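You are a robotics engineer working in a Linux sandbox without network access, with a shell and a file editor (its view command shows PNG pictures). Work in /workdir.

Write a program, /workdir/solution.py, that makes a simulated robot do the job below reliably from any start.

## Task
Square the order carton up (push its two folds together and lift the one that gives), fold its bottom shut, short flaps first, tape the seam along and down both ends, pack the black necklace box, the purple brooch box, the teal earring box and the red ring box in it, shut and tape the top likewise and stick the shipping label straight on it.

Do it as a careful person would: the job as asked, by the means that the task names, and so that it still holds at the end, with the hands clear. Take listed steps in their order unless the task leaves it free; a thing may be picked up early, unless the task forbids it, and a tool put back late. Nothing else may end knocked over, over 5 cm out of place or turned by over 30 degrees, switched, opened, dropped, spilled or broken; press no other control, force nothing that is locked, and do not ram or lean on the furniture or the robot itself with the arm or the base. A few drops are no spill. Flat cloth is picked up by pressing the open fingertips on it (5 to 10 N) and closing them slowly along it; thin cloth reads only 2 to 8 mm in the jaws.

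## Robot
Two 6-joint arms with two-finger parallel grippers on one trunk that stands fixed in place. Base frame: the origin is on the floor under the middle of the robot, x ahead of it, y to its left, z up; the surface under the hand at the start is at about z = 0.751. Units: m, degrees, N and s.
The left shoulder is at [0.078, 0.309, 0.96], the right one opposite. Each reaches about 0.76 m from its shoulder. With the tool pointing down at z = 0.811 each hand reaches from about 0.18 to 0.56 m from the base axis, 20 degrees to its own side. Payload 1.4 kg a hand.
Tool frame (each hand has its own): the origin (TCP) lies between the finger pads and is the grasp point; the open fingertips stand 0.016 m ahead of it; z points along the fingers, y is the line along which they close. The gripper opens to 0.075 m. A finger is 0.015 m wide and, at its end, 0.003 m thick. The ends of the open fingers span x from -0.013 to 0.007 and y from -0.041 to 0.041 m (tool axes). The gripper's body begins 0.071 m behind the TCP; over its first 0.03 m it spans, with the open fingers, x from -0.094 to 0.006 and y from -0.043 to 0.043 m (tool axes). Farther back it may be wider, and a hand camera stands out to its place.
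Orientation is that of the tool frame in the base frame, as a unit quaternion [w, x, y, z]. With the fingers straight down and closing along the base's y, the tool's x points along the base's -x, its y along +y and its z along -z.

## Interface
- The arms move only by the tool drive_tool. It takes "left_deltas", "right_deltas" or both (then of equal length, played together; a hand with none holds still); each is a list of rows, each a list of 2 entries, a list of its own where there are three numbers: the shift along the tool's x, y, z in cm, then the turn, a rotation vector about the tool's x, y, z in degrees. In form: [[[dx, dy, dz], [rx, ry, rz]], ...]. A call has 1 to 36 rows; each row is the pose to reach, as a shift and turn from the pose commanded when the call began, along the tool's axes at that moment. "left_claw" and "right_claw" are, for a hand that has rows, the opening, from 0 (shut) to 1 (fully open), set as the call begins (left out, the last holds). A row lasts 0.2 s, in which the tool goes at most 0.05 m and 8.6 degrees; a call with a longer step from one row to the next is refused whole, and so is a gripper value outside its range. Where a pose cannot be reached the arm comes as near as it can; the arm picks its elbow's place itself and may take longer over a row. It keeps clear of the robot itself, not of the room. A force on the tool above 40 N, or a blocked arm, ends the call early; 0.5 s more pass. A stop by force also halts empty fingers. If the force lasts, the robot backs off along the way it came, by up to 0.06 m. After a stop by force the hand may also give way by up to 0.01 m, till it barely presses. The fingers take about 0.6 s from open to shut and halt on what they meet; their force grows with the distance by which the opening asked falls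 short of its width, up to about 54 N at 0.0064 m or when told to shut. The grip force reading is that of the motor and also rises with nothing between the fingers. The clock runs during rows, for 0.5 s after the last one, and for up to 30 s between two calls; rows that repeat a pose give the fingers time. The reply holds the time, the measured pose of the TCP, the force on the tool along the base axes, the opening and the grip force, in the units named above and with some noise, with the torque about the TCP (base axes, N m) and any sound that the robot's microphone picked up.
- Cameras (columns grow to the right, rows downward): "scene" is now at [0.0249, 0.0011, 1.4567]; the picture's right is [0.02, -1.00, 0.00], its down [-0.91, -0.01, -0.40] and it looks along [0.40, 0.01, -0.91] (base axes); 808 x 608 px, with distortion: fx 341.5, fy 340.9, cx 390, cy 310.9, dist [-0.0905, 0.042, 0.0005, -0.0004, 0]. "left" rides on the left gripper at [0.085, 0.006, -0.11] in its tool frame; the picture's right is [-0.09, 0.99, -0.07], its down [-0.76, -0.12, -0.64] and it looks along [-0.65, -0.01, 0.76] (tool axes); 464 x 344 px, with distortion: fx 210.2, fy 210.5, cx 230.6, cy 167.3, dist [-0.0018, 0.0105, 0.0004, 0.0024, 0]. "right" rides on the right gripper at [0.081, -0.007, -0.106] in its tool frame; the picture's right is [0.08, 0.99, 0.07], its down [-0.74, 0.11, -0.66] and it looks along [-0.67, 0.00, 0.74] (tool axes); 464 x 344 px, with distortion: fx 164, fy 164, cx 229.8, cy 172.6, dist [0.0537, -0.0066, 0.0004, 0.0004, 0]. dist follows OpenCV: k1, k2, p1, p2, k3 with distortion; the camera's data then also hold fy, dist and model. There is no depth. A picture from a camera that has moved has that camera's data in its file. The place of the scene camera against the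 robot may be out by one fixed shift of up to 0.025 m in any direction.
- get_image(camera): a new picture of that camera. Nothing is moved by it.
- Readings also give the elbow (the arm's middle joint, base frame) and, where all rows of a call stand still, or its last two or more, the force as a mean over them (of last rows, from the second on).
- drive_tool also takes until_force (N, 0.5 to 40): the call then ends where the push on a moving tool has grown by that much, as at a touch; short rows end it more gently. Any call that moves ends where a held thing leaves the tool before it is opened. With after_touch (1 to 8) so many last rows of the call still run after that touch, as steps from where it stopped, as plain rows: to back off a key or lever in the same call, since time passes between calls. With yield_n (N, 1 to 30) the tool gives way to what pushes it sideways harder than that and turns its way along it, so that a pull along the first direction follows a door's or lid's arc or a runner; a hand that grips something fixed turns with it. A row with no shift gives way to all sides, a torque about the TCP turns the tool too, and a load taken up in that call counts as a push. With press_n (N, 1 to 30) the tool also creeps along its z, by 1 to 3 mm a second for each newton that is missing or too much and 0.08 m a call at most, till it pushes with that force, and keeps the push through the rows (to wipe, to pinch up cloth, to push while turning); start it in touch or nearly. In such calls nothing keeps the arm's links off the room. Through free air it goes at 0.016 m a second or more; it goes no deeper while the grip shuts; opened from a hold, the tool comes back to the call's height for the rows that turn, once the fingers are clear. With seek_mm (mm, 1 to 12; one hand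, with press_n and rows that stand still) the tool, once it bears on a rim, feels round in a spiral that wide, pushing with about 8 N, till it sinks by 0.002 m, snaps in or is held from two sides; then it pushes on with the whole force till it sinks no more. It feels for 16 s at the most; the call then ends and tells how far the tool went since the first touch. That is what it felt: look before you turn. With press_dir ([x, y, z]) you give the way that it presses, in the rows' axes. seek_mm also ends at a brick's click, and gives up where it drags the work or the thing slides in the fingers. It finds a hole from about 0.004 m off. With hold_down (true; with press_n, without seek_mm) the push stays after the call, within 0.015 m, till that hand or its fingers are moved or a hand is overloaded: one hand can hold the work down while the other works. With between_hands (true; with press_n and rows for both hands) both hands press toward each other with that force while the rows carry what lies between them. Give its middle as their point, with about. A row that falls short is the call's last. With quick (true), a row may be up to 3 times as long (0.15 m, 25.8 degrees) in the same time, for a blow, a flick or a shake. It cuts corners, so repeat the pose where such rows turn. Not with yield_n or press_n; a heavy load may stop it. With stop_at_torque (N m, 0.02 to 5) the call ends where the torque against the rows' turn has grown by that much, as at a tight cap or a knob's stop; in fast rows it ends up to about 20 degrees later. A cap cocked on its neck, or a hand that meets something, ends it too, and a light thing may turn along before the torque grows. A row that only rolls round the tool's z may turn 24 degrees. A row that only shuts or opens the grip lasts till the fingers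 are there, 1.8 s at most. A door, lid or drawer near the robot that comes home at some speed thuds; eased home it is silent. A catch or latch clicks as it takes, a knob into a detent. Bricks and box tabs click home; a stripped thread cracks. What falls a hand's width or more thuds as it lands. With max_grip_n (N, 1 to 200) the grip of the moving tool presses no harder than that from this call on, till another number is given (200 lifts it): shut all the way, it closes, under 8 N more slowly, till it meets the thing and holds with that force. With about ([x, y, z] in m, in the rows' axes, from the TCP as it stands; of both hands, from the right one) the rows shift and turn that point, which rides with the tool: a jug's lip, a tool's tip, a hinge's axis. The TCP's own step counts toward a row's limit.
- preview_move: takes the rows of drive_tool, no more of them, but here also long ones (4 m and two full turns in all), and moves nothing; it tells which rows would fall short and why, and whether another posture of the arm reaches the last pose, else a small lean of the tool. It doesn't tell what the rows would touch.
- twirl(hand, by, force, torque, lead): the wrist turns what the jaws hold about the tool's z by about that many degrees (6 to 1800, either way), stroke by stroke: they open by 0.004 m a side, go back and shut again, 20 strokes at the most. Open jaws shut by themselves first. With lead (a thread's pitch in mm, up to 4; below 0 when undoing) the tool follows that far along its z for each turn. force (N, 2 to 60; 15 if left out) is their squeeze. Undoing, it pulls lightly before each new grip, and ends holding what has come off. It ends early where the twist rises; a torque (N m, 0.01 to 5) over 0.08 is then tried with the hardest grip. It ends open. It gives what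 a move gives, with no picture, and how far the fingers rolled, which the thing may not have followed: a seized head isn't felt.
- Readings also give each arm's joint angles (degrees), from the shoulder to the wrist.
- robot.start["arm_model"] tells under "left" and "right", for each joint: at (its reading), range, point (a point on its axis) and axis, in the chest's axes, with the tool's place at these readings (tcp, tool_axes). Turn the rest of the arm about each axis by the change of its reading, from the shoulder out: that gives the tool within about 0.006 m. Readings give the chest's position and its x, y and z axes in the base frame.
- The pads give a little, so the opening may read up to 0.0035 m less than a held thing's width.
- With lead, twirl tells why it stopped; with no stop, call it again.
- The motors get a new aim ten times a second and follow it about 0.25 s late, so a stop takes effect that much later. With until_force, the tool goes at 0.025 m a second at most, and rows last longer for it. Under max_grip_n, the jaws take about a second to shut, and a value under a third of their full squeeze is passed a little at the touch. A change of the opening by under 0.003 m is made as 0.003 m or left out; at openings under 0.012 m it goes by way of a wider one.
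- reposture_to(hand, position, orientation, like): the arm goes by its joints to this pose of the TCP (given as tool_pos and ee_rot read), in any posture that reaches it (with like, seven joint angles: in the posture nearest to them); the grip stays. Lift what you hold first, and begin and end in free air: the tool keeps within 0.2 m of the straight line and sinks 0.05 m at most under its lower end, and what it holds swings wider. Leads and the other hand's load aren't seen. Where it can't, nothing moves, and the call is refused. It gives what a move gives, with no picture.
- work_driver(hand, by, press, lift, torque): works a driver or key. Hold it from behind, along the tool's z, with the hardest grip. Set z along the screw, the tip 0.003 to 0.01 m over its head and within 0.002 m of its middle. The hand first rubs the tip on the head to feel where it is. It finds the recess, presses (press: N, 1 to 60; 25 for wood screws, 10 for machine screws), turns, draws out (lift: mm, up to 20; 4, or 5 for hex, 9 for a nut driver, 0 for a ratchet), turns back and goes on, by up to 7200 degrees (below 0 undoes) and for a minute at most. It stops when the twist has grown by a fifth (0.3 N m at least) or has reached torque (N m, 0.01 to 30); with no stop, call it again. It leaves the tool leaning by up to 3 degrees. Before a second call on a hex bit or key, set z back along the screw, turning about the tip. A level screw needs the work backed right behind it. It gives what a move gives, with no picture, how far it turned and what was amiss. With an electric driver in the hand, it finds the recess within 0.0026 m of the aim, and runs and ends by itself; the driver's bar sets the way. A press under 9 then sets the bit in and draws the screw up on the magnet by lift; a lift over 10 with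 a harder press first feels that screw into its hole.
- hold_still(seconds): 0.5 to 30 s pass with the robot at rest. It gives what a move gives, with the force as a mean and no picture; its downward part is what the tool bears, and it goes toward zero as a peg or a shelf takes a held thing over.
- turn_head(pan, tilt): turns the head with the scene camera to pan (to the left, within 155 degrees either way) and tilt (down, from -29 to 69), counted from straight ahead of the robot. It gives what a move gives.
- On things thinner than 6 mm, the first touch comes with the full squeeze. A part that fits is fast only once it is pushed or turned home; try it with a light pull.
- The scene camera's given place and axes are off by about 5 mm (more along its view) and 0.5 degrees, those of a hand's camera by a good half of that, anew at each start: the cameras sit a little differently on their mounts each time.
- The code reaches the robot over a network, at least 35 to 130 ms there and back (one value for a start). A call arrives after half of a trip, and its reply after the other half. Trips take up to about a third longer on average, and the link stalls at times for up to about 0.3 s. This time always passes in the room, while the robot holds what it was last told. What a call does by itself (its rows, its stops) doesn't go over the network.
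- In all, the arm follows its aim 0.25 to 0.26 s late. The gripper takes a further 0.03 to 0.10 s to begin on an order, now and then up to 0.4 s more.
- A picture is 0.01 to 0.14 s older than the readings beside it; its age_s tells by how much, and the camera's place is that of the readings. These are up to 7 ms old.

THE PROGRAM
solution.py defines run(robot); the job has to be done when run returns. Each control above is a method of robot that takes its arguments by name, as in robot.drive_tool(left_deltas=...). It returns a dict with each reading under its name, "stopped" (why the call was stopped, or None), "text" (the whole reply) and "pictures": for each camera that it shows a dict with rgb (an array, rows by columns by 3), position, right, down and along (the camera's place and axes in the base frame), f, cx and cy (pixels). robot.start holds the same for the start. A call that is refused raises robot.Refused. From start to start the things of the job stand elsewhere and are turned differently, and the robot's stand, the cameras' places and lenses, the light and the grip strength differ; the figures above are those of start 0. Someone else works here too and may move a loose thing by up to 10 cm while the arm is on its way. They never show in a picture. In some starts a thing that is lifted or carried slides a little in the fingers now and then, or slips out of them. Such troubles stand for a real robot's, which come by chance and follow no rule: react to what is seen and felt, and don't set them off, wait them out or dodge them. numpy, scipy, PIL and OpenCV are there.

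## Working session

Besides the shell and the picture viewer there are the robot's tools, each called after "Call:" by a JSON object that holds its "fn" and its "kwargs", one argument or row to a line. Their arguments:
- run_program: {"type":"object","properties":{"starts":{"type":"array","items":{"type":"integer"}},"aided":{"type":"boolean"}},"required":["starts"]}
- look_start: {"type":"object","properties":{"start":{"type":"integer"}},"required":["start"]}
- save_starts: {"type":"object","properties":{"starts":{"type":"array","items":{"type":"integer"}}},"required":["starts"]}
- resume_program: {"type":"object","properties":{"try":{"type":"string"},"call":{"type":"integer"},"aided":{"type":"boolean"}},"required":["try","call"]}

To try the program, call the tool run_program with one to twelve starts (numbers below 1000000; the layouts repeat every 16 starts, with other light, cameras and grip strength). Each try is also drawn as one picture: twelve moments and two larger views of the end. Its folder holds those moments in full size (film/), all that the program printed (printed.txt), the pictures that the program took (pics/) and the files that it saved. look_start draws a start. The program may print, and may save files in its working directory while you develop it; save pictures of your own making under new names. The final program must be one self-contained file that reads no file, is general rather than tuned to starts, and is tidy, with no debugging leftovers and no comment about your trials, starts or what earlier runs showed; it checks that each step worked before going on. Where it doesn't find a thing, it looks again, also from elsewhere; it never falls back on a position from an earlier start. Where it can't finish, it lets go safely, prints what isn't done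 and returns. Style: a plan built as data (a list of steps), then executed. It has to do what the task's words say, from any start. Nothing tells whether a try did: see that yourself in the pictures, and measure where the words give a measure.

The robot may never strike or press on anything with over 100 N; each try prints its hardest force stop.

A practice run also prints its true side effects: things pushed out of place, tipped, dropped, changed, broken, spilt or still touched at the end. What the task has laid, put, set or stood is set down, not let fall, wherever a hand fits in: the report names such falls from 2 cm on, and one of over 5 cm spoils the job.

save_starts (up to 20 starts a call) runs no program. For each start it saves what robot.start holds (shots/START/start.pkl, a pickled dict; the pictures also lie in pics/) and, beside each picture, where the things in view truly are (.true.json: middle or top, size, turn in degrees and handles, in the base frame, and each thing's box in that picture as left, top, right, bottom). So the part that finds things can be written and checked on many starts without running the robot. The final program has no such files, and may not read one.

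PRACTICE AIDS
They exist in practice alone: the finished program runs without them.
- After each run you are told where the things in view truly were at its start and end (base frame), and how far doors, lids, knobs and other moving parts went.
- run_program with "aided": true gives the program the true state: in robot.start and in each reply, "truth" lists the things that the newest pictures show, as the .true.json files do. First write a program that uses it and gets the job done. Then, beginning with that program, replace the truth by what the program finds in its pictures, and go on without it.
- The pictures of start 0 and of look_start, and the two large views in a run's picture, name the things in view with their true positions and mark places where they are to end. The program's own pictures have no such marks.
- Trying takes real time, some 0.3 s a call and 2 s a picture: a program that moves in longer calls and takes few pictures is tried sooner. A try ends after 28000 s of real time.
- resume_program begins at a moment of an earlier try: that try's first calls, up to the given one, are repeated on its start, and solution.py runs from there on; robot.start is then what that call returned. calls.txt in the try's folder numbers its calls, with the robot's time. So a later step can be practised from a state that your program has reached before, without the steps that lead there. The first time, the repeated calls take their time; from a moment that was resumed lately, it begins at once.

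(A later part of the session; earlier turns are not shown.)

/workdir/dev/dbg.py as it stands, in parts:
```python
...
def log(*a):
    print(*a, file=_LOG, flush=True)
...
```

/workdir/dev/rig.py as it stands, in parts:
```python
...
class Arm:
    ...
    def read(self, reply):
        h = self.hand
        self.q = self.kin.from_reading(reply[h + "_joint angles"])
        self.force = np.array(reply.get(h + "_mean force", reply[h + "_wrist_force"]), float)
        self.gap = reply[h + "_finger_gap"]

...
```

Call:
{"fn": "run_program", "kwargs": {
  "starts": [53,75,55,56,58,61,62,63],
  "aided": true
}}

```text
start 53: the program ran to its end; ended at 899 s after 528 calls; force stops 0; side effects: none; picture: runs/088_start53/film.png
truly, at the start (base frame, m): order carton middle [0.475, -0.264, 0.758], turned -75.0 degrees; black necklace box middle [0.454, 0.093, 0.771], turned 178.0 degrees; order carton inside top [0.435, -0.275, 0.832], turned -75.0 degrees; purple brooch box middle [0.391, -0.053, 0.773], turned -123.0 degrees; teal earring box middle [0.516, -0.045, 0.772], turned -81.0 degrees; red ring box middle [0.558, 0.049, 0.777], turned -83.0 degrees; shipping label middle [0.644, -0.043, 0.832], turned -112.0 degrees; order carton left bottom flap middle [0.389, -0.253, 0.764], turned to 0.0 degrees (shut 90.0, open 0.0); order carton front bottom flap middle [0.394, -0.286, 0.758], turned to 0.0 degrees (shut 90.0, open 0.0); order carton left wall middle [0.467, -0.232, 0.764], turned to 2.0 degrees (shut 90.0, open 0.0); order carton back bottom flap middle [0.432, -0.426, 0.767], turned to 0.0 degrees (shut 90.0, open 0.0); order carton back wall middle [0.513, -0.404, 0.767], turned to 178.0 degrees (shut 90.0, open 0.0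); order carton left top flap middle [0.545, -0.211, 0.764], turned to 0.0 degrees (shut 90.0, open 0.0); order carton front top flap middle [0.557, -0.242, 0.758], turned to 0.0 degrees (shut 90.0, open 0.0); order carton back top flap middle [0.595, -0.382, 0.767], turned to 0.0 degrees (shut 90.0, open 0.0); flower brooch middle [0.652, 0.351, 0.761], turned 176.0 degrees
truly, at the end (base frame, m): red ring box middle [0.499, -0.274, 0.783], turned 132.0 degrees; shipping label middle [0.446, -0.235, 0.854], turned -137.0 degrees
truly, parts that move: order carton left bottom flap turns from 90 (shut) to 0 (open) degrees: 0 at the start, -1.6 to 166.2 on the way, 89.8 at the end; order carton front bottom flap turns from 90 (shut) to 0 (open) degrees: 0 at the start, -1.2 to 90.4 on the way, 90 at the end; order carton left wall turns from 90 (shut) to 0 (open) degrees: 2 at the start, 2 to 135 on the way, 87.3 at the end; order carton back bottom flap turns from 90 (shut) to 0 (open) degrees: 0 at the start, -5.1 to 90.3 on the way, 90 at the end; order carton back wall turns from 90 (shut) to 0 (open) degrees: 178 at the start, 45 to 178 on the way, 92.7 at the end; order carton left top flap turns from 90 (shut) to 0 (open) degrees: 0 at the start, 0 to 128.5 on the way, 90 at the end; order carton front top flap turns from 90 (shut) to 0 (open) degrees: 0 at the start, -1.1 to 90.3 on the way, 90.3 at the end; order carton back top flap turns from 90 (shut) to 0 (open) degrees: 0 at the start, -2.6 to 90.3 on the way, 90.3 at the end
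TROUBLE 2 tape_seam the left arm is too short for a move #205
ALL DONE

start 75: the program ran to its end; ended at 935 s after 561 calls; force stops 0; side effects: none; picture: runs/088_start75/film.png
truly, at the start (base frame, m): black necklace box middle [0.503, 0.251, 0.767], turned 124.0 degrees; order carton inside top [0.503, -0.051, 0.829], turned -135.0 degrees; purple brooch box middle [0.437, 0.131, 0.769], turned 19.0 degrees; teal earring box middle [0.532, 0.101, 0.768], turned -110.0 degrees; red ring box middle [0.6, 0.167, 0.773], turned -106.0 degrees; shipping label middle [0.689, 0.095, 0.828], turned -95.0 degrees; order carton back bottom flap middle [0.371, -0.123, 0.763], turned to 0.0 degrees (shut 90.0, open 0.0); order carton right bottom flap middle [0.35, -0.149, 0.757], turned to -0.0 degrees (shut 90.0, open 0.0); order carton back wall middle [0.431, -0.183, 0.763], turned to 178.0 degrees (shut 90.0, open 0.0); order carton front bottom flap middle [0.474, -0.021, 0.755], turned to 0.0 degrees (shut 90.0, open 0.0); order carton left bottom flap middle [0.499, 0.0, 0.761], turned to 0.0 degrees (shut 90.0, open 0.0); order carton back top flap middle [0.49, -0.242, 0.763], turned to 0.0 degrees (shut 90.0, open 0.0); order carton left wall middle [0.556, -0.057, 0.761], turned to 2.0 degrees (shut 90.0, open 0.0); order carton front top flap middle [0.593, -0.14, 0.755], turned to 0.0 degrees (shut 90.0, open 0.0); order carton left top flap middle [0.613, -0.114, 0.761], turned to 0.0 degrees (shut 90.0, open 0.0); label feeder middle [0.715, 0.092, 0.791], turned -95.0 degrees
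truly, at the end (base frame, m): red ring box middle [0.49, -0.318, 0.779], turned 37.0 degrees; shipping label middle [0.439, -0.279, 0.851], turned -144.0 degrees
truly, parts that move: order carton back bottom flap turns from 90 (shut) to 0 (open) degrees: 0 at the start, -4.3 to 90.3 on the way, 90 at the end; order carton right bottom flap turns from 90 (shut) to 0 (open) degrees: -0 at the start, -0.2 to 166.1 on the way, 89.7 at the end; order carton back wall turns from 90 (shut) to 0 (open) degrees: 178 at the start, 45 to 178 on the way, 92.5 at the end; order carton front bottom flap turns from 90 (shut) to 0 (open) degrees: 0 at the start, -0.9 to 90.4 on the way, 90 at the end; order carton left bottom flap turns from 90 (shut) to 0 (open) degrees: 0 at the start, -0.2 to 165.4 on the way, 89.8 at the end; order carton back top flap turns from 90 (shut) to 0 (open) degrees: 0 at the start, -2.3 to 90.3 on the way, 90.3 at the end; order carton left wall turns from 90 (shut) to 0 (open) degrees: 2 at the start, 2 to 135 on the way, 87.5 at the end; order carton front top flap turns from 90 (shut) to 0 (open) degrees: 0 at the start, -1.2 to 90.4 on the way, 90.3 at the end
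TROUBLE 2 tape_seam the left arm is too short for a move #201
TROUBLE 6 pack_box a move was stopped (stopped in row 4 (left hand): the held thing left the tool; the commanded pose is now the measured one) #335
NO 6 is_packed
ALL DONE

start 55: the program ran to its end; ended at 810 s after 492 calls; force stops 0; side effects: none; picture: runs/088_start55/film.png
truly, at the start (base frame, m): black necklace box middle [0.317, 0.195, 0.767], turned -85.0 degrees; order carton inside top [0.421, -0.225, 0.829], turned -105.0 degrees; purple brooch box middle [0.315, 0.069, 0.769], turned -83.0 degrees; teal earring box middle [0.455, 0.046, 0.768], turned -87.0 degrees; red ring box middle [0.437, 0.135, 0.773], turned -79.0 degrees; shipping label middle [0.57, 0.08, 0.829], turned -85.0 degrees; order carton front bottom flap middle [0.381, -0.214, 0.755], turned to 0.0 degrees (shut 90.0, open 0.0); order carton left bottom flap middle [0.392, -0.183, 0.761], turned to 0.0 degrees (shut 90.0, open 0.0); order carton back bottom flap middle [0.342, -0.353, 0.763], turned to 0.0 degrees (shut 90.0, open 0.0); order carton left wall middle [0.47, -0.204, 0.761], turned to 2.0 degrees (shut 90.0, open 0.0); order carton back wall middle [0.423, -0.376, 0.763], turned to 178.0 degrees (shut 90.0, open 0.0); flower brooch middle [0.506, 0.476, 0.758], turned -175.0 degrees; order carton left top flap middle [0.548, -0.226, 0.761], turned to 0.0 degrees (shut 90.0, open 0.0); order carton front top flap middle [0.543, -0.258, 0.755], turned to 0.0 degrees (shut 90.0, open 0.0); order carton back top flap middle [0.504, -0.398, 0.763], turned to 0.0 degrees (shut 90.0, open 0.0); order slip middle [0.523, 0.356, 0.754], turned -37.0 degrees
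truly, at the end (base frame, m): order carton inside top [0.456, -0.22, 0.76], turned 133.0 degrees; red ring box middle [0.488, -0.278, 0.78], turned 133.0 degrees; shipping label middle [0.442, -0.242, 0.851], turned -137.0 degrees
truly, parts that move: order carton front bottom flap turns from 90 (shut) to 0 (open) degrees: 0 at the start, -4.8 to 90.4 on the way, 90.1 at the end; order carton left bottom flap turns from 90 (shut) to 0 (open) degrees: 0 at the start, 0 to 163.8 on the way, 89.7 at the end; order carton back bottom flap turns from 90 (shut) to 0 (open) degrees: 0 at the start, -9.5 to 90.3 on the way, 90 at the end; order carton left wall turns from 90 (shut) to 0 (open) degrees: 2 at the start, 2 to 135 on the way, 87.3 at the end; order carton back wall turns from 90 (shut) to 0 (open) degrees: 178 at the start, 45 to 178 on the way, 92.7 at the end; order carton left top flap turns from 90 (shut) to 0 (open) degrees: 0 at the start, -0.3 to 128.6 on the way, 90 at the end; order carton front top flap turns from 90 (shut) to 0 (open) degrees: 0 at the start, -1 to 90.3 on the way, 90.3 at the end; order carton back top flap turns from 90 (shut) to 0 (open) degrees: 0 at the start, -3.5 to 90.3 on the way, 90.3 at the end
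TROUBLE 2 tape_seam the left arm is too short for a move #177
ALL DONE

start 56: the program ran to its end; ended at 904 s after 513 calls; force stops 0; side effects: none; picture: runs/088_start56/film.png
truly, at the start (base frame, m): order carton middle [0.362, -0.164, 0.757], turned -109.0 degrees; black necklace box middle [0.324, 0.234, 0.769], turned 12.0 degrees; order carton inside top [0.322, -0.15, 0.831], turned -109.0 degrees; purple brooch box middle [0.278, 0.08, 0.771], turned -103.0 degrees; teal earring box middle [0.394, 0.107, 0.77], turned -87.0 degrees; red ring box middle [0.402, 0.187, 0.775], turned -79.0 degrees; shipping label middle [0.527, 0.104, 0.83], turned -89.0 degrees; order carton left bottom flap middle [0.297, -0.106, 0.763], turned to 0.0 degrees (shut 90.0, open 0.0); order carton front bottom flap middle [0.283, -0.136, 0.757], turned to 0.0 degrees (shut 90.0, open 0.0); order carton left wall middle [0.373, -0.133, 0.763], turned to 2.0 degrees (shut 90.0, open 0.0); order carton back bottom flap middle [0.235, -0.273, 0.765], turned to 0.0 degrees (shut 90.0, open 0.0); order carton back wall middle [0.314, -0.3, 0.765], turned to 178.0 degrees (shut 90.0, open 0.0); order carton left top flap middle [0.449, -0.159, 0.763], turned to 0.0 degrees (shut 90.0, open 0.0); order carton front top flap middle [0.442, -0.191, 0.757], turned to 0.0 degrees (shut 90.0, open 0.0); order carton back top flap middle [0.394, -0.328, 0.765], turned to 0.0 degrees (shut 90.0, open 0.0); label feeder middle [0.553, 0.105, 0.793], turned -89.0 degrees
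truly, at the end (base frame, m): red ring box middle [0.492, -0.276, 0.781], turned 134.0 degrees; shipping label middle [0.433, -0.235, 0.853], turned -136.0 degrees
truly, parts that move: order carton left bottom flap turns from 90 (shut) to 0 (open) degrees: 0 at the start, 0 to 163.4 on the way, 89.9 at the end; order carton front bottom flap turns from 90 (shut) to 0 (open) degrees: 0 at the start, -0.7 to 90.4 on the way, 90.1 at the end; order carton left wall turns from 90 (shut) to 0 (open) degrees: 2 at the start, 2 to 135 on the way, 87.3 at the end; order carton back bottom flap turns from 90 (shut) to 0 (open) degrees: 0 at the start, -9.9 to 90.3 on the way, 90 at the end; order carton back wall turns from 90 (shut) to 0 (open) degrees: 178 at the start, 80.8 to 178 on the way, 92.7 at the end; order carton left top flap turns from 90 (shut) to 0 (open) degrees: 0 at the start, -0.4 to 128.6 on the way, 90 at the end; order carton front top flap turns from 90 (shut) to 0 (open) degrees: 0 at the start, -1.6 to 90.3 on the way, 90.3 at the end; order carton back top flap turns from 90 (shut) to 0 (open) degrees: 0 at the start, -3.4 to 90.3 on the way, 90.3 at the end
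ALL DONE

start 58: the program ran to its end; ended at 885 s after 519 calls; force stops 0; side effects: none; picture: runs/088_start58/film.png
truly, at the start (base frame, m): order carton middle [0.531, -0.232, 0.758], turned -111.0 degrees; black necklace box middle [0.4, 0.118, 0.77], turned 75.0 degrees; order carton inside top [0.492, -0.217, 0.832], turned -111.0 degrees; purple brooch box middle [0.342, -0.016, 0.772], turned 149.0 degrees; teal earring box middle [0.52, -0.013, 0.771], turned -88.0 degrees; red ring box middle [0.525, 0.102, 0.776], turned -51.0 degrees; shipping label middle [0.628, -0.027, 0.831], turned -96.0 degrees; order carton back bottom flap middle [0.399, -0.336, 0.766], turned to 0.0 degrees (shut 90.0, open 0.0); order carton front bottom flap middle [0.452, -0.201, 0.758], turned to 0.0 degrees (shut 90.0, open 0.0); order carton left bottom flap middle [0.468, -0.172, 0.764], turned to 0.0 degrees (shut 90.0, open 0.0); order carton back wall middle [0.478, -0.367, 0.766], turned to 178.0 degrees (shut 90.0, open 0.0); order carton left wall middle [0.543, -0.202, 0.764], turned to 2.0 degrees (shut 90.0, open 0.0); order carton back top flap middle [0.556, -0.398, 0.766], turned to 0.0 degrees (shut 90.0, open 0.0); order carton front top flap middle [0.609, -0.263, 0.758], turned to 0.0 degrees (shut 90.0, open 0.0); order carton left top flap middle [0.618, -0.231, 0.764], turned to 0.0 degrees (shut 90.0, open 0.0); flower brooch middle [0.639, 0.374, 0.761], turned 174.0 degrees
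truly, at the end (base frame, m): order carton inside top [0.456, -0.223, 0.763], turned 134.0 degrees; red ring box middle [0.486, -0.28, 0.782], turned 132.0 degrees; shipping label middle [0.438, -0.241, 0.854], turned -137.0 degrees
truly, parts that move: order carton back bottom flap turns from 90 (shut) to 0 (open) degrees: 0 at the start, -6.2 to 90.3 on the way, 90 at the end; order carton front bottom flap turns from 90 (shut) to 0 (open) degrees: 0 at the start, -4.6 to 90.4 on the way, 90.1 at the end; order carton left bottom flap turns from 90 (shut) to 0 (open) degrees: 0 at the start, 0 to 164.6 on the way, 89.8 at the end; order carton back wall turns from 90 (shut) to 0 (open) degrees: 178 at the start, 45 to 178 on the way, 92.7 at the end; order carton left wall turns from 90 (shut) to 0 (open) degrees: 2 at the start, 2 to 135 on the way, 87.3 at the end; order carton back top flap turns from 90 (shut) to 0 (open) degrees: 0 at the start, -2.7 to 90.3 on the way, 90.3 at the end; order carton front top flap turns from 90 (shut) to 0 (open) degrees: 0 at the start, -0.6 to 90.3 on the way, 90.3 at the end; order carton left top flap turns from 90 (shut) to 0 (open) degrees: 0 at the start, -0.1 to 128.5 on the way, 90 at the end
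TROUBLE 5 pack_box the purple brooch box is not between the fingers #289
NO 5 is_packed
ALL DONE

start 61: the program ran to its end; ended at 432 s after 275 calls; force stops 0; side effects: none; picture: runs/088_start61/film.png
truly, at the start (base frame, m): order carton middle [0.472, -0.062, 0.75], turned -109.0 degrees; black necklace box middle [0.342, 0.292, 0.762], turned 154.0 degrees; order carton inside top [0.433, -0.049, 0.824], turned -109.0 degrees; purple brooch box middle [0.351, 0.146, 0.764], turned -119.0 degrees; teal earring box middle [0.481, 0.152, 0.763], turned -81.0 degrees; red ring box middle [0.465, 0.256, 0.768], turned -65.0 degrees; shipping label middle [0.593, 0.178, 0.824], turned -82.0 degrees; order carton back bottom flap middle [0.347, -0.173, 0.758], turned to 0.0 degrees (shut 90.0, open 0.0); order carton front bottom flap middle [0.393, -0.036, 0.75], turned to 0.0 degrees (shut 90.0, open 0.0); order carton left bottom flap middle [0.406, -0.006, 0.756], turned to 0.0 degrees (shut 90.0, open 0.0); order carton back wall middle [0.426, -0.2, 0.758], turned to 178.0 degrees (shut 90.0, open 0.0); order carton left wall middle [0.483, -0.032, 0.756], turned to 2.0 degrees (shut 90.0, open 0.0); order carton back top flap middle [0.506, -0.227, 0.758], turned to 0.0 degrees (shut 90.0, open 0.0); order carton front top flap middle [0.552, -0.089, 0.75], turned to 0.0 degrees (shut 90.0, open 0.0); order carton left top flap middle [0.559, -0.057, 0.756], turned to 0.0 degrees (shut 90.0, open 0.0); flower brooch middle [0.537, 0.578, 0.753], turned -173.0 degrees
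truly, at the end (base frame, m): order carton middle [0.361, -0.282, 0.869], turned -59.0 degrees; teal earring box middle [0.481, 0.152, 0.763], turned -81.0 degrees; red ring box middle [0.465, 0.256, 0.768], turned -65.0 degrees; shipping label middle [0.593, 0.178, 0.824], turned -82.0 degrees
truly, parts that move: order carton back bottom flap turns from 90 (shut) to 0 (open) degrees: 0 at the start, -5.9 to 63.9 on the way, 31.3 at the end; order carton front bottom flap turns from 90 (shut) to 0 (open) degrees: 0 at the start, -3 to 9.6 on the way, 1.4 at the end; order carton left bottom flap turns from 90 (shut) to 0 (open) degrees: 0 at the start, -0.6 to 164.8 on the way, 86.5 at the end; order carton back wall turns from 90 (shut) to 0 (open) degrees: 178 at the start, 45 to 178 on the way, 92.5 at the end; order carton left wall turns from 90 (shut) to 0 (open) degrees: 2 at the start, 2 to 135 on the way, 87.5 at the end; order carton back top flap turns from 90 (shut) to 0 (open) degrees: 0 at the start, -5.8 to 0.9 on the way, 0 at the end; order carton front top flap turns from 90 (shut) to 0 (open) degrees: 0 at the start, 0 to 3.2 on the way, 1.4 at the end; order carton left top flap turns from 90 (shut) to 0 (open) degrees: 0 at the start, -0.1 to 0 on the way, -0.1 at the end
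TROUBLE 2 fold_long_flaps a long flap has jammed #133
NO 2 is_taped
TROUBLE 2 fold_long_flaps a long flap has jammed #161
NO 2 is_taped
TROUBLE 2 fold_long_flaps a long flap has jammed #198
NO 2 is_taped
TROUBLE 2 fold_long_flaps a long flap has jammed #226
NO 2 is_taped
TROUBLE 2 fold_long_flaps a long flap has jammed #263
GIVEN UP 2

start 62: the program ran to its end; ended at 868 s after 496 calls; force stops 0; side effects: none; picture: runs/088_start62/film.png
truly, at the start (base frame, m): black necklace box middle [0.437, 0.129, 0.77], turned 14.0 degrees; order carton inside top [0.446, -0.202, 0.831], turned -106.0 degrees; purple brooch box middle [0.405, 0.022, 0.772], turned -95.0 degrees; teal earring box middle [0.542, 0.036, 0.771], turned -88.0 degrees; red ring box middle [0.607, 0.113, 0.776], turned -99.0 degrees; shipping label middle [0.685, -0.004, 0.831], turned -90.0 degrees; order carton front bottom flap middle [0.405, -0.191, 0.757], turned to 0.0 degrees (shut 90.0, open 0.0); order carton left bottom flap middle [0.417, -0.161, 0.763], turned to 0.0 degrees (shut 90.0, open 0.0); order carton back bottom flap middle [0.366, -0.331, 0.766], turned to 0.0 degrees (shut 90.0, open 0.0); order carton right bottom flap middle [0.361, -0.363, 0.76], turned to -0.0 degrees (shut 90.0, open 0.0); order carton left wall middle [0.495, -0.182, 0.763], turned to 2.0 degrees (shut 90.0, open 0.0); order carton back wall middle [0.447, -0.353, 0.766], turned to 178.0 degrees (shut 90.0, open 0.0); order carton left top flap middle [0.573, -0.204, 0.763], turned to 0.0 degrees (shut 90.0, open 0.0); order carton front top flap middle [0.568, -0.236, 0.757], turned to 0.0 degrees (shut 90.0, open 0.0); order carton back top flap middle [0.528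, -0.376, 0.766], turned to 0.0 degrees (shut 90.0, open 0.0); label feeder middle [0.711, -0.004, 0.793], turned -90.0 degrees
truly, at the end (base frame, m): red ring box middle [0.494, -0.294, 0.782], turned 44.0 degrees; shipping label middle [0.44, -0.255, 0.854], turned -138.0 degrees
truly, parts that move: order carton front bottom flap turns from 90 (shut) to 0 (open) degrees: 0 at the start, -1.9 to 90.4 on the way, 90 at the end; order carton left bottom flap turns from 90 (shut) to 0 (open) degrees: 0 at the start, -1.2 to 165.7 on the way, 89.8 at the end; order carton back bottom flap turns from 90 (shut) to 0 (open) degrees: 0 at the start, -8.4 to 90.3 on the way, 90 at the end; order carton right bottom flap turns from 90 (shut) to 0 (open) degrees: -0 at the start, -0 to 166.4 on the way, 89.7 at the end; order carton left wall turns from 90 (shut) to 0 (open) degrees: 2 at the start, 2 to 135 on the way, 87.5 at the end; order carton back wall turns from 90 (shut) to 0 (open) degrees: 178 at the start, 45 to 178 on the way, 92.5 at the end; order carton left top flap turns from 90 (shut) to 0 (open) degrees: 0 at the start, 0 to 128.6 on the way, 90 at the end; order carton front top flap turns from 90 (shut) to 0 (open) degrees: 0 at the start, -1.2 to 90.3 on the way, 90.3 at the end
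ALL DONE

start 63: the program ran to its end; ended at 928 s after 561 calls; force stops 0; side effects: none; picture: runs/088_start63/film.png
truly, at the start (base frame, m): order carton middle [0.456, -0.072, 0.743], turned -88.0 degrees; black necklace box middle [0.349, 0.254, 0.755], turned 80.0 degrees; order carton inside top [0.414, -0.074, 0.817], turned -88.0 degrees; purple brooch box middle [0.334, 0.165, 0.757], turned -141.0 degrees; teal earring box middle [0.449, 0.18, 0.756], turned -123.0 degrees; red ring box middle [0.473, 0.311, 0.761], turned -74.0 degrees; shipping label middle [0.594, 0.181, 0.816], turned -79.0 degrees; order carton left bottom flap middle [0.374, -0.043, 0.749], turned to 0.0 degrees (shut 90.0, open 0.0); order carton front bottom flap middle [0.372, -0.075, 0.743], turned to 0.0 degrees (shut 90.0, open 0.0); order carton left wall middle [0.454, -0.04, 0.749], turned to 2.0 degrees (shut 90.0, open 0.0); order carton back bottom flap middle [0.377, -0.22, 0.751], turned to 0.0 degrees (shut 90.0, open 0.0); order carton back wall middle [0.461, -0.217, 0.751], turned to 178.0 degrees (shut 90.0, open 0.0); order carton left top flap middle [0.535, -0.037, 0.749], turned to 0.0 degrees (shut 90.0, open 0.0); label feeder middle [0.62, 0.186, 0.779], turned -79.0 degrees; order carton front top flap middle [0.54, -0.069, 0.743], turned to 0.0 degrees (shut 90.0, open 0.0); order carton back top flap middle [0.545, -0.214, 0.751], turned to 0.0 degrees (shut 90.0, open 0.0)
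truly, at the end (base frame, m): red ring box middle [0.486, -0.261, 0.767], turned 134.0 degrees; shipping label middle [0.43, -0.22, 0.839], turned -135.0 degrees
truly, parts that move: order carton left bottom flap turns from 90 (shut) to 0 (open) degrees: 0 at the start, -0.1 to 162.4 on the way, 89.8 at the end; order carton front bottom flap turns from 90 (shut) to 0 (open) degrees: 0 at the start, -2 to 90.4 on the way, 90 at the end; order carton left wall turns from 90 (shut) to 0 (open) degrees: 2 at the start, 2 to 135 on the way, 87.4 at the end; order carton back bottom flap turns from 90 (shut) to 0 (open) degrees: 0 at the start, -10.7 to 90.3 on the way, 90 at the end; order carton back wall turns from 90 (shut) to 0 (open) degrees: 178 at the start, 45 to 178 on the way, 92.6 at the end; order carton left top flap turns from 90 (shut) to 0 (open) degrees: 0 at the start, -0.4 to 128.6 on the way, 90 at the end; order carton front top flap turns from 90 (shut) to 0 (open) degrees: 0 at the start, -1 to 90.3 on the way, 90.3 at the end; order carton back top flap turns from 90 (shut) to 0 (open) degrees: 0 at the start, -3.3 to 90.3 on the way, 90.3 at the end
TROUBLE 2 tape_seam no tape runs off the gun #161
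NO 2 is_taped
TROUBLE 2 fold_long_flaps the carton has been moved #184
NO 2 is_taped
ALL DONE
```

```bash
cd /workdir; cat dev/flaps.py; cat lq
```

```text
# ---------------------------------------------------------------- shifting the carton and folding its flaps

STRADDLE, HOOK = 0.04, 0.055

# For each hand: its short flap, how far it bends it, and its usual lean. An empty carton has room for more than a full one.
TUCKING = {"left": (3, 162, [14, -16, 90, -15, 9, 0, 0.028]), "right": (1, 162, [14, 10, -90, -15, -6, 0, -0.028])}
BENDING = {"left": (3, 138, [38, 0, 0, -5, 0, 0, 0]), "right": (1, 130, [12, 28, -70, -7, -8, -12, -0.006])}


def shift_carton(job, goal):
    """Bring the open carton to a place (x, y, yaw) by one of its upright flaps. Without a bottom it would shear if it were drawn."""
    room = job.room
    for _ in range(5):
        c, now = job.carton, job.carton.place
        if (np.abs(goal - now) < [0.01, 0.015, 3.5]).all() or c.flaps[0].min() >= 20:
            return

        def state(x, s):
            return c.moved(*(now + s * min(1, x[2]) * (goal - now)))

        def hold(hand, side, way, x, s, up=0.0):
            return {hand: flap_pinch(state(x, s), side, way, *x[:2], up)}

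        def stretch(how, x):
            return 8 * (1 - x[2]) - min(12, *(job.arm[how[0]].margin(hold(*how, x, *key)[how[0]]) for key in keys))

        def cost(how, x):
            return 5 * max(0, 1 - x[2]) + sum(room.squeeze(hold(*how, x, s, up), 0.03, blocks, snug=np.delete(state(x, s).blocks(), 4 + how[1], 0))
                                              for s, up in keys)

        blocks, keys = room.blocks(["carton"]), ((0, 0), (0, 0.042), (1, 0), (1, 0.042))
        guesses = sorted(min((stretch(how, x) + abs(x[0] - 25) / 40 + how[1] % 2, how, x) for x in product(range(-45, 66, 10), [0], [1.1, 0.5]))
                         for how in product(HANDS, np.flatnonzero(c.flaps[0] < 20), (1, -1)))
        x, _, how = min(((*tune(partial(cost, how), x, [12, 0.012, 0.1], 3, 12), how) for _, how, x in guesses[:3]), key=lambda plan: round(plan[1], 1))
        log('   by', how[0], int(how[1]), how[2], x, '%.1f' % _)
        job.go(how[0], hold(*how, x, 0, 0.042)[how[0]], 0.04)
        check_unmoved(job)
        job.move(hold(*how, x, 0), step=0.02)
        job.pinch(how[0])
        job.move([hold(*how, x, s, 0.004 if is_turned_over(job) else 0.03) for s in np.linspace(0, 1, 7)] + [hold(*how, x, 1)], step=0.02)
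        job.jaws(how[0], 0.025)
        job.move(hold(*how, x, 1, 0.042))
        job.expect(state(x, 1))
        job.park(how[0])
        see_carton(job)
    raise Trouble("the carton does not stay where it is put")


def short_fingers(c, plan, angle, r=0.05, off=0.0):
    """The hands' poses with a fingertip on each short flap."""
    poses = {}
    for hand, (side, most, x) in plan.items():
        (run, face), (_, along, out) = c.flap(side, 0, min(angle, most)), c.side(side)
        lean, aside, roll = x[:3] + np.interp(angle, [most - 78, most], [0, 1]) * np.array(x[3:6])
        R = turn(along, lean) @ turn(out, aside) @ turn(Z, roll) @ frame(-Z, x=out)
        poses[hand] = touch(c.hinge(side) + r * run + (CARD / 2 + off) * face + x[6] * along, -face, R)
    return poses


def fold_short_flaps(job, usual):
    """Both hands bend the short flaps well past flat, so that they stay down."""
    room, c, plan = job.room, job.carton, dict(usual)
    deepest, ready, blocks = usual["left"][1], (0, 0.09, 0.015), room.blocks(["carton"])
    if c.flaps[0, 2] > 20 or (usual is TUCKING and c.flaps[0, 1::2].min() > deepest - 100):
        return

    def force(hand, angle):
        return -c.flap(plan[hand][0], 0, angle)[1] * np.interp(angle, [0, 20, 140, 162], [0.5, 3.3, 3.5, 6])

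    keys = [(k, c.folded(0, k[0], 0, k[0]).blocks()) for k in (ready, (0, 0.058), (90,), (130,))]
    for hand, (side, most, x) in usual.items():
        x, _ = tune(lambda x: sum(room.squeeze(short_fingers(c, {**plan, hand: (side, most, x)}, *k), 0, blocks, snug=b) for k, b in keys),
                    x, [3, 8, 12, 2, 5, 8, 0.008], 6, 20)
        plan[hand] = side, most, x
    fingers = partial(short_fingers, c, plan)
    for hand in HANDS:
        job.go(hand, fingers(*ready)[hand], 0)
    check_unmoved(job)
    job.move([fingers(0, 0.058, 0.015), fingers(0, 0.058)], step=0.02)
    more = dict.fromkeys(HANDS, NONE)
    for angles in ([9], [18], [28], [34, 40], [48, 55], [*range(64, deepest, 9), deepest]):
        job.move([fingers(a, np.interp(a, [0, 90], [0.058, 0.05])) for a in angles], step=0.02,
                 push={h: [force(h, a) + more[h] * np.interp(a, [55, 100], [1, 0]) for a in angles] for h in HANDS})
        more = {h: np.clip(job.arm[h].felt - force(h, angles[-1]), -2.5, 2.5) for h in HANDS}
    job.move(fingers(deepest - 18), push={h: NONE for h in HANDS})
    job.move([fingers(a) for a in range(deepest - 38, 39, -20)] + [fingers(*ready)], step=0.02)
    job.expect(c.folded(0, deepest - 67, 0, deepest - 67))
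    job.park()
    check(see_carton(job).flaps[0, 1::2].min() > deepest - 100, "a short flap has not stayed down")


def on_flap(c, side, along, angle, r, off=0.0):
    run, face = c.flap(side, 0, angle)
    return c.hinge(side) + r * run + (CARD / 2 + off) * face + along * c.R[:, 0]


def trap_short_flaps(job):
    """The right hand holds both short flaps flat while the left twists the far long flap over them.

    The pinch then rolls into a push that creases this flap, so that it keeps them down by itself.
    """
    room, c = job.room, job.carton
    if c.flaps[0, 2] > 40 or c.flaps[0, 0] > 20:
        return
    u, v, loose = c.R[:, 0], c.R[:, 1], 0.028

    def pinch(x, angle, off=0.0):
        return c.hinge(2) + (FLAP - 0.014 + off) * c.flap(2, 0, angle)[0] + x[1] * u, turn(u, angle) @ leaning(u, x[0])

    def push(twist, *where):
        R = turn(u, twist) @ leaning(u, 52 + 0.45 * twist)
        return on_flap(c, 2, -0.066, *where) - R @ [0.007, loose / 2, TIP[2]], R

    def bar(x, up):
        high = max(0, up - 0.04)
        R = turn(u, x[3] + 250 * high) @ leaning(u, 600 * high - 35)
        return c.p + (DEPTH / 2 - 0.008 + up) * Z - 0.054 * u + x[2] * v - R @ [-0.008, 0, TIP[2]], R

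    blocks, near_flap, bent = room.blocks(["carton"]), c.blocks()[4:5], max(0, c.flaps[0, 2])
    x, _ = tune(lambda x: sum(room.squeeze({"left": pinch(x, a, off), "right": bar(x, up)}, 0, blocks, snug=near_flap)
                              for a, off, up in ((0, 0.045, 0.09), (0, 0, 0.04), (34, 0, 0))) + room.squeeze({"left": pinch(x, 60)}, 0, blocks),
                [78, -0.08, 0, 14], [5, 0.003, 0.004, 4], 4, 15)
    job.go("left", pinch(x, bent, 0.045), 0.034)
    check_unmoved(job)
    job.move({"left": pinch(x, bent)})
    job.pinch("left")
    job.go("right", bar(x, 0.09), 0)
    job.move({"right": [bar(x, 0.04), bar(x, 0)], "left": pinch(x, 0)}, step=0.01, push={"right": [NONE, -2 * Z]})
    job.bear(right=np.clip(job.arm["right"].felt[2], -5.5, -1) * Z)
    job.move({"left": [pinch(x, a) for a in (5, 10, 15, 20, 27, 34)]}, push={"left": -4 * Z})
    job.move({"right": [bar(x, 0.04), bar(x, 0.09)]}, push={"right": [NONE] * 2})
    job.expect(c.folded(0, 85, 34, 85))
    job.park("right")
    job.move({"left": [pinch(x, a) for a in (42, 51, 60)]})
    job.jaws("left", loose)
    stages = (48, 56), (32, 62), (16, 69), (0, 76), (0, 83), (0, 90)
    job.move({"left": [push(twist, a, 0.056 - twist / 8000) for twist, a in stages]}, step=0.007,
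             push={"left": [-4.5 * c.flap(2, 0, a)[1] for _, a in stages]})
    job.move({"left": [push(0, 70, 0.056), push(0, 50, 0.056), push(0, 46, 0.085, 0.012)]}, step=0.012, push={"left": [NONE] * 3})
    job.expect(c.folded(0, 86, 52, 86))
    job.park()
    check(see_carton(job).flaps[0, 2] > 20, "the far long flap does not hold the short ones down")


def fold_long_flaps(job):
    """Fold both long flaps flat. The left hand ends up holding them, a finger on each.

    While the near flap is pushed over, the left hand has one finger on the far flap and one behind the far wall.
    """
    room, c = job.room, job.carton
    u, v, bent = c.R[:, 0], c.R[:, 1], max(0, c.flaps[0, 0] - 10) + min(0, c.flaps[0, 0])

    def near(x, angle, *where):
        return touch(on_flap(c, 0, -0.005, angle, *where), -c.flap(0, 0, angle)[1], turn(u, x[0]) @ turn(Z, x[1]) @ leaning(u, x[2]))

    def hook(x, *where):
        R = turn(u, -28) @ leaning(u, x[3])
        return on_flap(c, 2, -0.005, *where) - R @ [0.007, -HOOK / 2, TIP[2]], R

    def astride(x, *where):
        R = turn(Z, x[5]) @ leaning(u, x[4])
        return on_flap(c, 2, -0.048, *where) - R @ [0.007, STRADDLE / 2, TIP[2]], R

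    def fold(hand, finger, side, angles, reach, backing):
        more, other = NONE, other_hand(hand)
        for angle in (a for a in angles if a > min(c.flaps[0, side] + 8, 80)):
            force = more - np.clip((angle - c.flaps[0, side]) / (3 + 2 * side), 0, 5) * c.flap(side, 0, angle)[1]
            job.move({hand: finger(x, angle, reach - angle / 6500), other: job.arm[other].aim}, step=0.007,
                     push={hand: force, other: backing - 0.8 * (force @ v) * v})
            more = np.clip(more + job.arm[hand].felt - force, -2.5, 2.5)
        check(apart(job.arm[hand].pose, job.arm[hand].aim)[0] < 0.018, "a long flap has jammed")

    blocks = room.blocks(["carton"])
    keys = [(left, a, b, c.folded(a[0], 90, b[0], 90).blocks()) for left, a, b in (
        (hook, (0, 0.012, 0.02), (30, 0.05, 0.02)), (hook, (0, 0.06), (90, 0.04)), (hook, (90, 0.046), (90, 0.046)),
        (astride, (90, 0.046), (46, 0.085, 0.02)), (astride, (90, 0.046), (90, 0.054)))]
    x, _ = tune(lambda x: sum(room.squeeze({"left": left(x, *b), "right": near(x, *a)}, {"left": HOOK if left is hook else STRADDLE, "right": 0},
                                           blocks, snug=shape) for left, a, b, shape in keys),
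                [42, 0, -8, 50, 52, -5], [8, 15, 10, 10, 10, 10], 5, 20)
    job.go("left", hook(x, c.flaps[0, 2], 0.05, 0.025), HOOK)
    job.go("right", near(x, 0, 0.02, 0.025), 0)
    check_unmoved(job)
    job.move({"left": hook(x, c.flaps[0, 2], 0.048), "right": near(x, 0, 0.012)})
    fold("left", hook, 2, (16, 32, 50, 70, 90), 0.053, NONE)
    job.move({"left": hook(x, 90, 0.047), "right": [near(x, 0, 0.012, 0.006), near(x, bent, 0.06, 0.004)]}, step=0.015,
             push={"left": -7 * Z, "right": [NONE] * 2})
    fold("right", near, 0, (14, 28, 43, 58, 75, 90), 0.06, -7 * Z)
    pin = near(x, 90, 0.046)
    job.move({"left": [hook(x, 65, 0.043), hook(x, 46, 0.05), hook(x, 46, 0.07, 0.02)], "right": pin}, step=0.015,
             push={"left": [NONE] * 3, "right": [-8 * Z] * 3})
    job.move({"left": [astride(x, 46, 0.085, 0.02), astride(x, 46, 0.055)]}, step=0.012, claws={"left": STRADDLE / FULL_GAP})
    angles = (55, 65, 75, 83, 90)
    job.move({"left": [astride(x, a, 0.054) for a in angles]}, step=0.007, push={"left": [-c.flap(2, 0, a)[1] * (a - 46) / 9 for a in angles]})
    job.bear(left=-14 * Z, right=NONE)
    job.move({"right": [raised(pin, 0.015), near(x, 90, -0.02, 0.05)]})
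    job.expect(c.folded(90, 90, 90, 90))
    job.park("right")
    check(see_carton(job).flaps[0, ::2].min() > 72, "a long flap has got away")
#!/bin/sh
# compact log
./lg "$1" "$2" ${3:-60} ${4:-260} | grep -v "^PIC [0-9]*[slr]$" | sed 's/ g0\.0//g; s/ t=[0-9]*//; s/ t90//; s/ label\[[^ ]* y[-0-9]* t0//'
```

```bash
cd /workdir && ./lq 88/61 "2 0" 95 150
```

```text
>> 2 0 fold_short_flaps
 tune fold_short_flaps [16 -16 97 -15 11 -2 0.027] 1.1 3:rsnug5@72
#100 l[386 -13 1010] e[-5 -1 -3] f[0 1 3]
#101 r[362 -275 1014] e[2 -4 1] f[1 1 -2]
 SEE carton s 0.56 [404 -146] y-94 sk86 [1 0 -3 -1] ERR [3 0 -2] -0.0 sk1 [2 -1 -1 -1] here 0.56 gulf 1
#103 l[390 -27 980] e[1 0 -1] f[0 0 -1] r[367 -257 982] e[5 -1 1] f[0 0 -1]
#104 l[388 -36 979] e[0 0 -1] f[0 -2 -1] r[369 -249 982] e[5 -1 2] f[0 2 -2] C[0.331,-0.134,0.869] y-94 lbf=8 lw=83 rbf=8
#105 l[385 -43 977] e[-2 1 0] f[0 -3 -1] r[370 -238 976] e[4 1 -1] f[0 3 -2] lbf=15 rbf=20
#106 l[384 -52 974] e[-1 1 1] f[0 -4 -3] r[368 -232 969] e[0 -1 -3] f[0 3 -2] lbf=26 rbf=28
#107 l[382 -62 967] e[-2 0 1] f[1 -4 -4] r[369 -226 965] e[-1 -4 -1] f[0 4 -4] fbf=-2.5 kbf=-2.0 lbf=39 rbf=37
#108 l[383 -73 955] e[1 -2 0] f[1 -3 -5] r[369 -212 952] e[-2 1 -3] f[0 3 -4] C[0.332,-0.135,0.869] y-95 fbf=-3.0 kbf=-2.7 lbf=60 
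#109 l[382 -51 877] e[3 4 0] f[0 5 -1] r[362 -230 878] e[-3 -2 1] f[0 -5 -3] C[0.33,-0.134,0.869] y-95 fbf=-1.5 ftf=1.2 lbf=165 lw
#110 l[379 -71 884] e[0 -3 0] f[0 1 1] r[368 -210 885] e[0 5 0] f[0 -1 0] ftf=1 lbf=142 rbf=140
#111 l[391 -13 1013] e[0 -1 0] f[0 0 1] r[359 -269 1012] e[-1 2 -1] f[0 -1 2] C[0.331,-0.134,0.869] y-95 kbf=-1.5 lbf=87 lw=87 rbf
#112 l[325 428 1023] e[5 1 1] f[0 0 0]
#113 r[267 -505 1013] e[0 -1 -3] f[0 0 2] kw=93 rw=87
 SEE carton s 0.58 [404 -143] y-96 sk88 [1 96 -2 93] ERR [3 0 -1] -0.7 sk1 [2 9 -1 6]
>> 2 1 place_carton
 SEE carton s 0.58 [404 -143] y-96 sk88 [1 96 -3 93] ERR [3 0 -1] -0.7 sk1 [3 9 -1 6]
 by left 0 1 [65. 0. 1.1] 0.0
#116 l[329 -133 1015] e[-2 0 0] f[0 0 0] g40.0
 SEE carton s 0.59 [402 -142] y-95 sk87 [1 96 -4 93] ERR [1 0 -2] 0.0 sk-0 [3 9 -2 6] here 0.59 gulf 3
#118 l[330 -134 972] e[-2 -1 -1] f[0 0 0] g40.0
#119 l[329 -134 973] e[-2 -1 -1] f[0 1 0] g2.1 C[0.331,-0.134,0.869] y-96 fbf=-1.2
#120 l[368 -283 972] e[-1 1 -1] f[2 -3 -1] g2.1 C[0.369,-0.281,0.869] y-57 fbf=-1.1
#121 l[367 -283 973] e[-1 1 0] f[2 -3 -1] g25.0
#122 l[370 -284 1011] e[1 0 -4] f[-1 1 1] g25.0
#123 l[324 424 1023] e[3 -3 1] f[0 0 0] g25.0
 SEE carton s 0.59 [431 -244] y-57 sk88 [1 90 -3 87] ERR [2 -1 -2] -0.1 sk1 [2 3 -2 0]
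>> 2 2 right_gun
>> 2 3 fold_long_flaps
#125 l[537 -164 963] e[1 -4 3] f[1 -1 0] g55.0 ktf=1
#126 r[331 -298 940] e[1 -2 -2] f[0 0 0]
 SEE carton s 0.61 [432 -244] y-57 sk88 [1 90 -3 87] ERR [3 -1 -1] 0.0 sk1 [2 3 -2 0] here 0.62 gulf 1
#128 l[517 -174 952] e[1 0 -7] f[1 -1 0] g55.0 r[349 -282 929] e[-1 0 -5] f[-1 -1 1] C[0.368,-0.282,0.869] y-57 kbf=0
#129 l[506 -178 960] e[4 4 0] f[-2 -3 -1] g54.8 r[350 -282 930] e[0 0 -3] f[1 1 1] C[0.368,-0.282,0.869] y-56 fbf=0 kbf=8 lw=88
#130 l[498 -188 956] e[6 2 4] f[-2 -7 -5] g54.8 r[349 -283 930] e[-1 -1 -4] f[3 2 1] C[0.367,-0.283,0.869] y-58 ftf=1.1 kbf=21 ktf=0 rb
#131 l[484 -199 944] e[0 -4 3] f[-2 -3 -6] g55.0 r[350 -283 930] e[0 -1 -4] f[2 1 1] C[0.367,-0.283,0.869] y-59 kbf=49 rbf=88
#132 l[487 -198 931] e[8 0 4] f[-2 -2 -7] g55.1 r[350 -283 930] e[0 -1 -3] f[1 0 1] kbf=64 rbf=89
#133 l[499 -192 924] e[20 5 11] f[-1 -4 -8] g55.1 r[350 -284 930] e[0 -2 -3] f[0 0 1] C[0.367,-0.284,0.869] y-59 ftf=1.6 kbf=59
TROUBLE fold_long_flaps a long flap has jammed [2236, 2223] fold("left", hook, 2, (16, 32, 50, 70, 90), 0.053, NONE)
>> 2 - let_go
#136 r[349 -284 930] e[-1 -2 -3] f[0 0 1] ftf=1.8 kbf=58 ktf=-1 rbf=88
#137 r[345 -286 927] e[-5 -4 -6] f[1 1 1] g14.7 C[0.366,-0.281,0.87] y-59 t91 fbf=1 ftf=1.4 kbf=56 lw=87 rbf=89
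#138 r[340 -285 974] e[-10 -3 -10] f[2 1 3] g14.8 C[0.356,-0.283,0.869] y-60 fbf=5 kbf=38 ktf=-6 lw=88 rbf=88
#139 l[501 -190 918] e[22 8 6] f[-2 -2 -2] g54.9 C[0.356,-0.283,0.869] y-61 fbf=6 ftf=1.3 kbf=35 ktf=-3.8
#140 l[501 -189 916] e[22 9 3] f[-2 -1 -2] g69.7 C[0.351,-0.285,0.87] y-61 fbf=10 ktf=-2.7
#141 l[485 -193 960] e[6 5 -3] f[-3 2 2] g69.9 C[0.357,-0.282,0.873] y-59 t92 fbf=3.3 kbf=34 ktf=0
#142 r[266 -503 1013] e[0 1 -3] f[-1 0 2] g15.0 C[0.362,-0.291,0.869] y-56 fbf=1.4 kbf=32
#143 l[324 426 1019] e[3 -1 -3] f[-1 0 2] g69.9 kbf=31
>> 2 - look_again
 SEE carton s 0.55 [424 -251] y-55 sk88 [2 87 -4 87] ERR [3 0 -2] 0.2 sk1 [0 -1 -35 0]
 SEE tape gun s 0.67 [644 -397] y11 A ERR [-1 -1 -1] 0.0
 SEE tape gun s 0.66 [644 -397] y11 A ERR [-1 -1 -1] 0.0
#147 r[533 -364 990] e[-1 2 3] f[1 -1 -1] g75.0 kw=92
#148 r[533 -364 990] e[-1 2 3] f[1 -1 -1] g75.0
PIC 149r rw=88
#150 r[268 -502 1014] e[1 2 -1] f[0 0 1] g75.0
 SEE tape gun r 0.99 [640 -397] y11 A ERR [-4 0 -1] 0.0
>> 2 - is_taped
 SEE carton s 0.51 [424 -251] y-55 sk88 [2 84 -3 87] ERR [3 0 -2] 0.1 sk1 [1 -4 -35 0]
 NO
>> 2 0 fold_short_flaps
>> 2 1 place_carton
 SEE carton s 0.52 [424 -251] y-55 sk88 [3 84 -3 87] ERR [3 0 -2] 0.1 sk1 [1 -4 -35 0]
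>> 2 2 right_gun
>> 2 3 fold_long_flaps
#153 l[530 -162 962] e[3 2 2] f[2 -3 0] g54.9
#154 r[322 -312 939] e[0 -6 -2] f[3 4 -4]
 SEE carton s 0.54 [424 -251] y-55 sk88 [3 84 -3 87] ERR [3 0 -1] 0.1 sk1 [2 -4 -35 0] here 0.54 gulf 0
#156 l[507 -177 952] e[0 2 -8] f[0 -1 0] g54.9 r[342 -294 931] e[-1 -3 -1] f[2 2 -3]
#157 l[482 -194 955] e[-11 -6 -5] f[-1 -2 -1] g54.9 r[347 -293 933] e[3 -1 0] f[1 1 0] C[0.364,-0.29,0.869] y-55 ftf=1.2 kbf=36
#158 l[475 -200 949] e[-8 -5 -4] f[-1 -2 -3] g54.9 r[347 -292 933] e[4 -1 0] f[1 1 1] kbf=48 rbf=89
#159 l[479 -199 938] e[4 2 -3] f[0 -2 -4] g54.9 r[347 -292 933] e[4 -1 0] f[0 0 1] C[0.364,-0.289,0.869] y-55 ftf=1.1 kbf=53
#160 l[486 -198 932] e[15 5 4] f[-1 -2 -5] g54.9 r[346 -293 933] e[3 -1 0] f[0 0 1] C[0.363,-0.29,0.869] y-55 ftf=2.0 kbf=55 ktf=-1
#161 l[490 -199 927] e[20 5 14] f[-1 -2 -6] g54.9 r[345 -293 932] e[2 -1 -1] f[0 0 1] ftf=2.4 kbf=56 ktf=-1.2
TROUBLE fold_long_flaps a long flap has jammed [2236, 2223] fold("left", hook, 2, (16, 32, 50, 70, 90), 0.053, NONE)
>> 2 - let_go
#164 r[345 -293 932] e[2 -1 -1] f[0 0 1] C[0.362,-0.29,0.869] y-55 ftf=2.5 ktf=-1.3
#165 r[342 -295 929] e[-1 -3 -3] f[0 0 2] g14.9 C[0.363,-0.288,0.869] y-56 fbf=1.5 ftf=1.4 ktf=0 lw=87
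#166 r[337 -294 973] e[-6 -2 -10] f[0 0 4] g14.9 C[0.356,-0.292,0.869] y-56 fbf=4 kbf=47 ktf=-4 lw=88
```

```bash
cd /workdir && cat > /tmp/fl.py <<'EOF'
import glob,re,sys
import numpy as np
for d in sorted(sum((glob.glob('/workdir/runs/%s_*'%r) for r in sys.argv[1:]),[])):
    try: L=open(d+'/log.txt').read().split('>> ')
    except: continue
    for s in L:
        if 'fold_long_flaps' not in s.split('\n')[0]: continue
        m=re.search(r'SEE carton s \S+ (\[.*?\]) y(-?\d+).*gulf',s)
        if not m: continue
        yaw=np.radians(int(m[2])); v=np.array([-np.sin(yaw),np.cos(yaw),0]); out=[]
        for l in s[m.end():].split('\n')[1:13]:
            if not l.startswith('#'): break
            hs=re.findall(r' ([lr])\[.*?\] e\[(.*?)\] f\[(.*?)\]',l)
            if len(hs)<2: break
            k=len(out); h=hs[0] if k<5 else hs[1]; e,f=(np.array(x.split(),float) for x in h[1:]); a=re.search((r'k' if k<5 else 'f')+(r'bf' if s[0]=='2' else 'tf')+r'=(\S+)',l)
            out.append('%s/%d,%d'%(a[1] if a else '-',e@v,e[2]))
        if s[0]=='2': print(d[-11:],m[1],m[2],' '.join(out[:5]),'|',' '.join(out[6:]))
EOF
python3 /tmp/fl.py 079 080 088
```

```text
080_start53 [428 -233] -55 0/1,-2 8/4,-1 22/5,2 53/-4,-1 69/0,0 | -/0,-1 15/0,2 26/-3,-3 46/0,-3 61/-3,-4 80/-3,-5
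080_start54 [423 -207] -51 -/2,-6 6/5,-5 17/6,0 51/-4,-2 63/2,2 | -/0,-3 12/0,-1 23/-4,-6 44/-4,-8 62/-5,-7 80/-3,-4
080_start57 [417 -200] -49 0/1,-5 8/8,-4 22/9,0 52/0,-1 86/-6,-8 | -/0,-1 15/0,1 32/3,2 46/2,2 60/0,1 79/0,0
080_start75 [431 -271] -61 0/0,-5 8/5,-1 21/3,5 62/-13,-7 78/-7,-6 | -/1,-2 16/0,0 28/0,-1 45/0,-1 60/-3,-3 77/-4,-2
088_start53 [430 -233] -55 0/1,-8 8/6,-5 20/6,1 66/-12,-7 80/-8,-5 | -/1,-2 14/0,1 27/-1,-2 44/0,-1 61/-2,-3 78/-2,-4
088_start55 [416 -199] -51 0/1,-8 8/7,-3 21/10,-1 63/-16,0 75/-7,1 | -/0,-1 14/0,0 28/-1,-1 47/0,-2 62/-2,-3 82/0,-4
088_start56 [420 -197] -49 -1/0,-5 8/6,-4 22/6,1 57/-12,-1 76/-8,-3 | -/0,-2 13/0,0 23/-5,-5 45/-2,-5 64/-3,-5 78/1,0
088_start58 [416 -197] -49 -1/1,-4 7/6,-2 22/4,0 50/-1,0 65/3,1 | 1.6/0,-3 15/0,1 27/0,0 43/-1,-1 58/0,-2 75/0,-2
088_start61 [432 -244] -57 0/0,-7 8/5,0 21/6,4 49/-2,3 64/6,4 | 
088_start61 [424 -251] -55 -/1,-8 36/-12,-5 48/-9,-4 53/4,-3 55/15,4 | 
088_start61 [432 -245] -57 -/1,-6 34/-9,-5 50/-11,-6 54/4,-3 57/13,5 | 
088_start61 [425 -249] -56 -/-1,-6 35/-9,-6 54/-12,-9 55/3,-2 -/14,5 | 
088_start61 [433 -243] -57 -/-1,-6 35/-10,-4 49/-9,-5 55/4,-3 57/13,5 | 
088_start62 [428 -273] -61 1.8/2,-8 8/7,-5 14/12,0 38/6,5 74/-11,2 | -/0,-3 16/0,-1 20/-5,-5 42/-3,-5 61/-5,-7 78/-2,-3
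088_start63 [414 -199] -49 -2.0/0,-6 8/6,-2 24/7,-2 56/-9,1 79/-8,-4 | -/0,-3 16/0,0 32/0,0 50/0,-1 68/-1,-4 84/-2,-2
088_start63 [387 -181] -54  | 
088_start63 [381 -188] -55 -/-2,1 -/-2,1 -/1,1 -/1,1 -/0,-2 | 
088_start75 [430 -269] -61 -1/3,-5 8/7,-2 29/0,0 60/-8,-5 76/-4,-4 | -/0,-2 13/0,0 23/-3,-4 42/-2,-3 58/-5,-5 76/-6,-3
```

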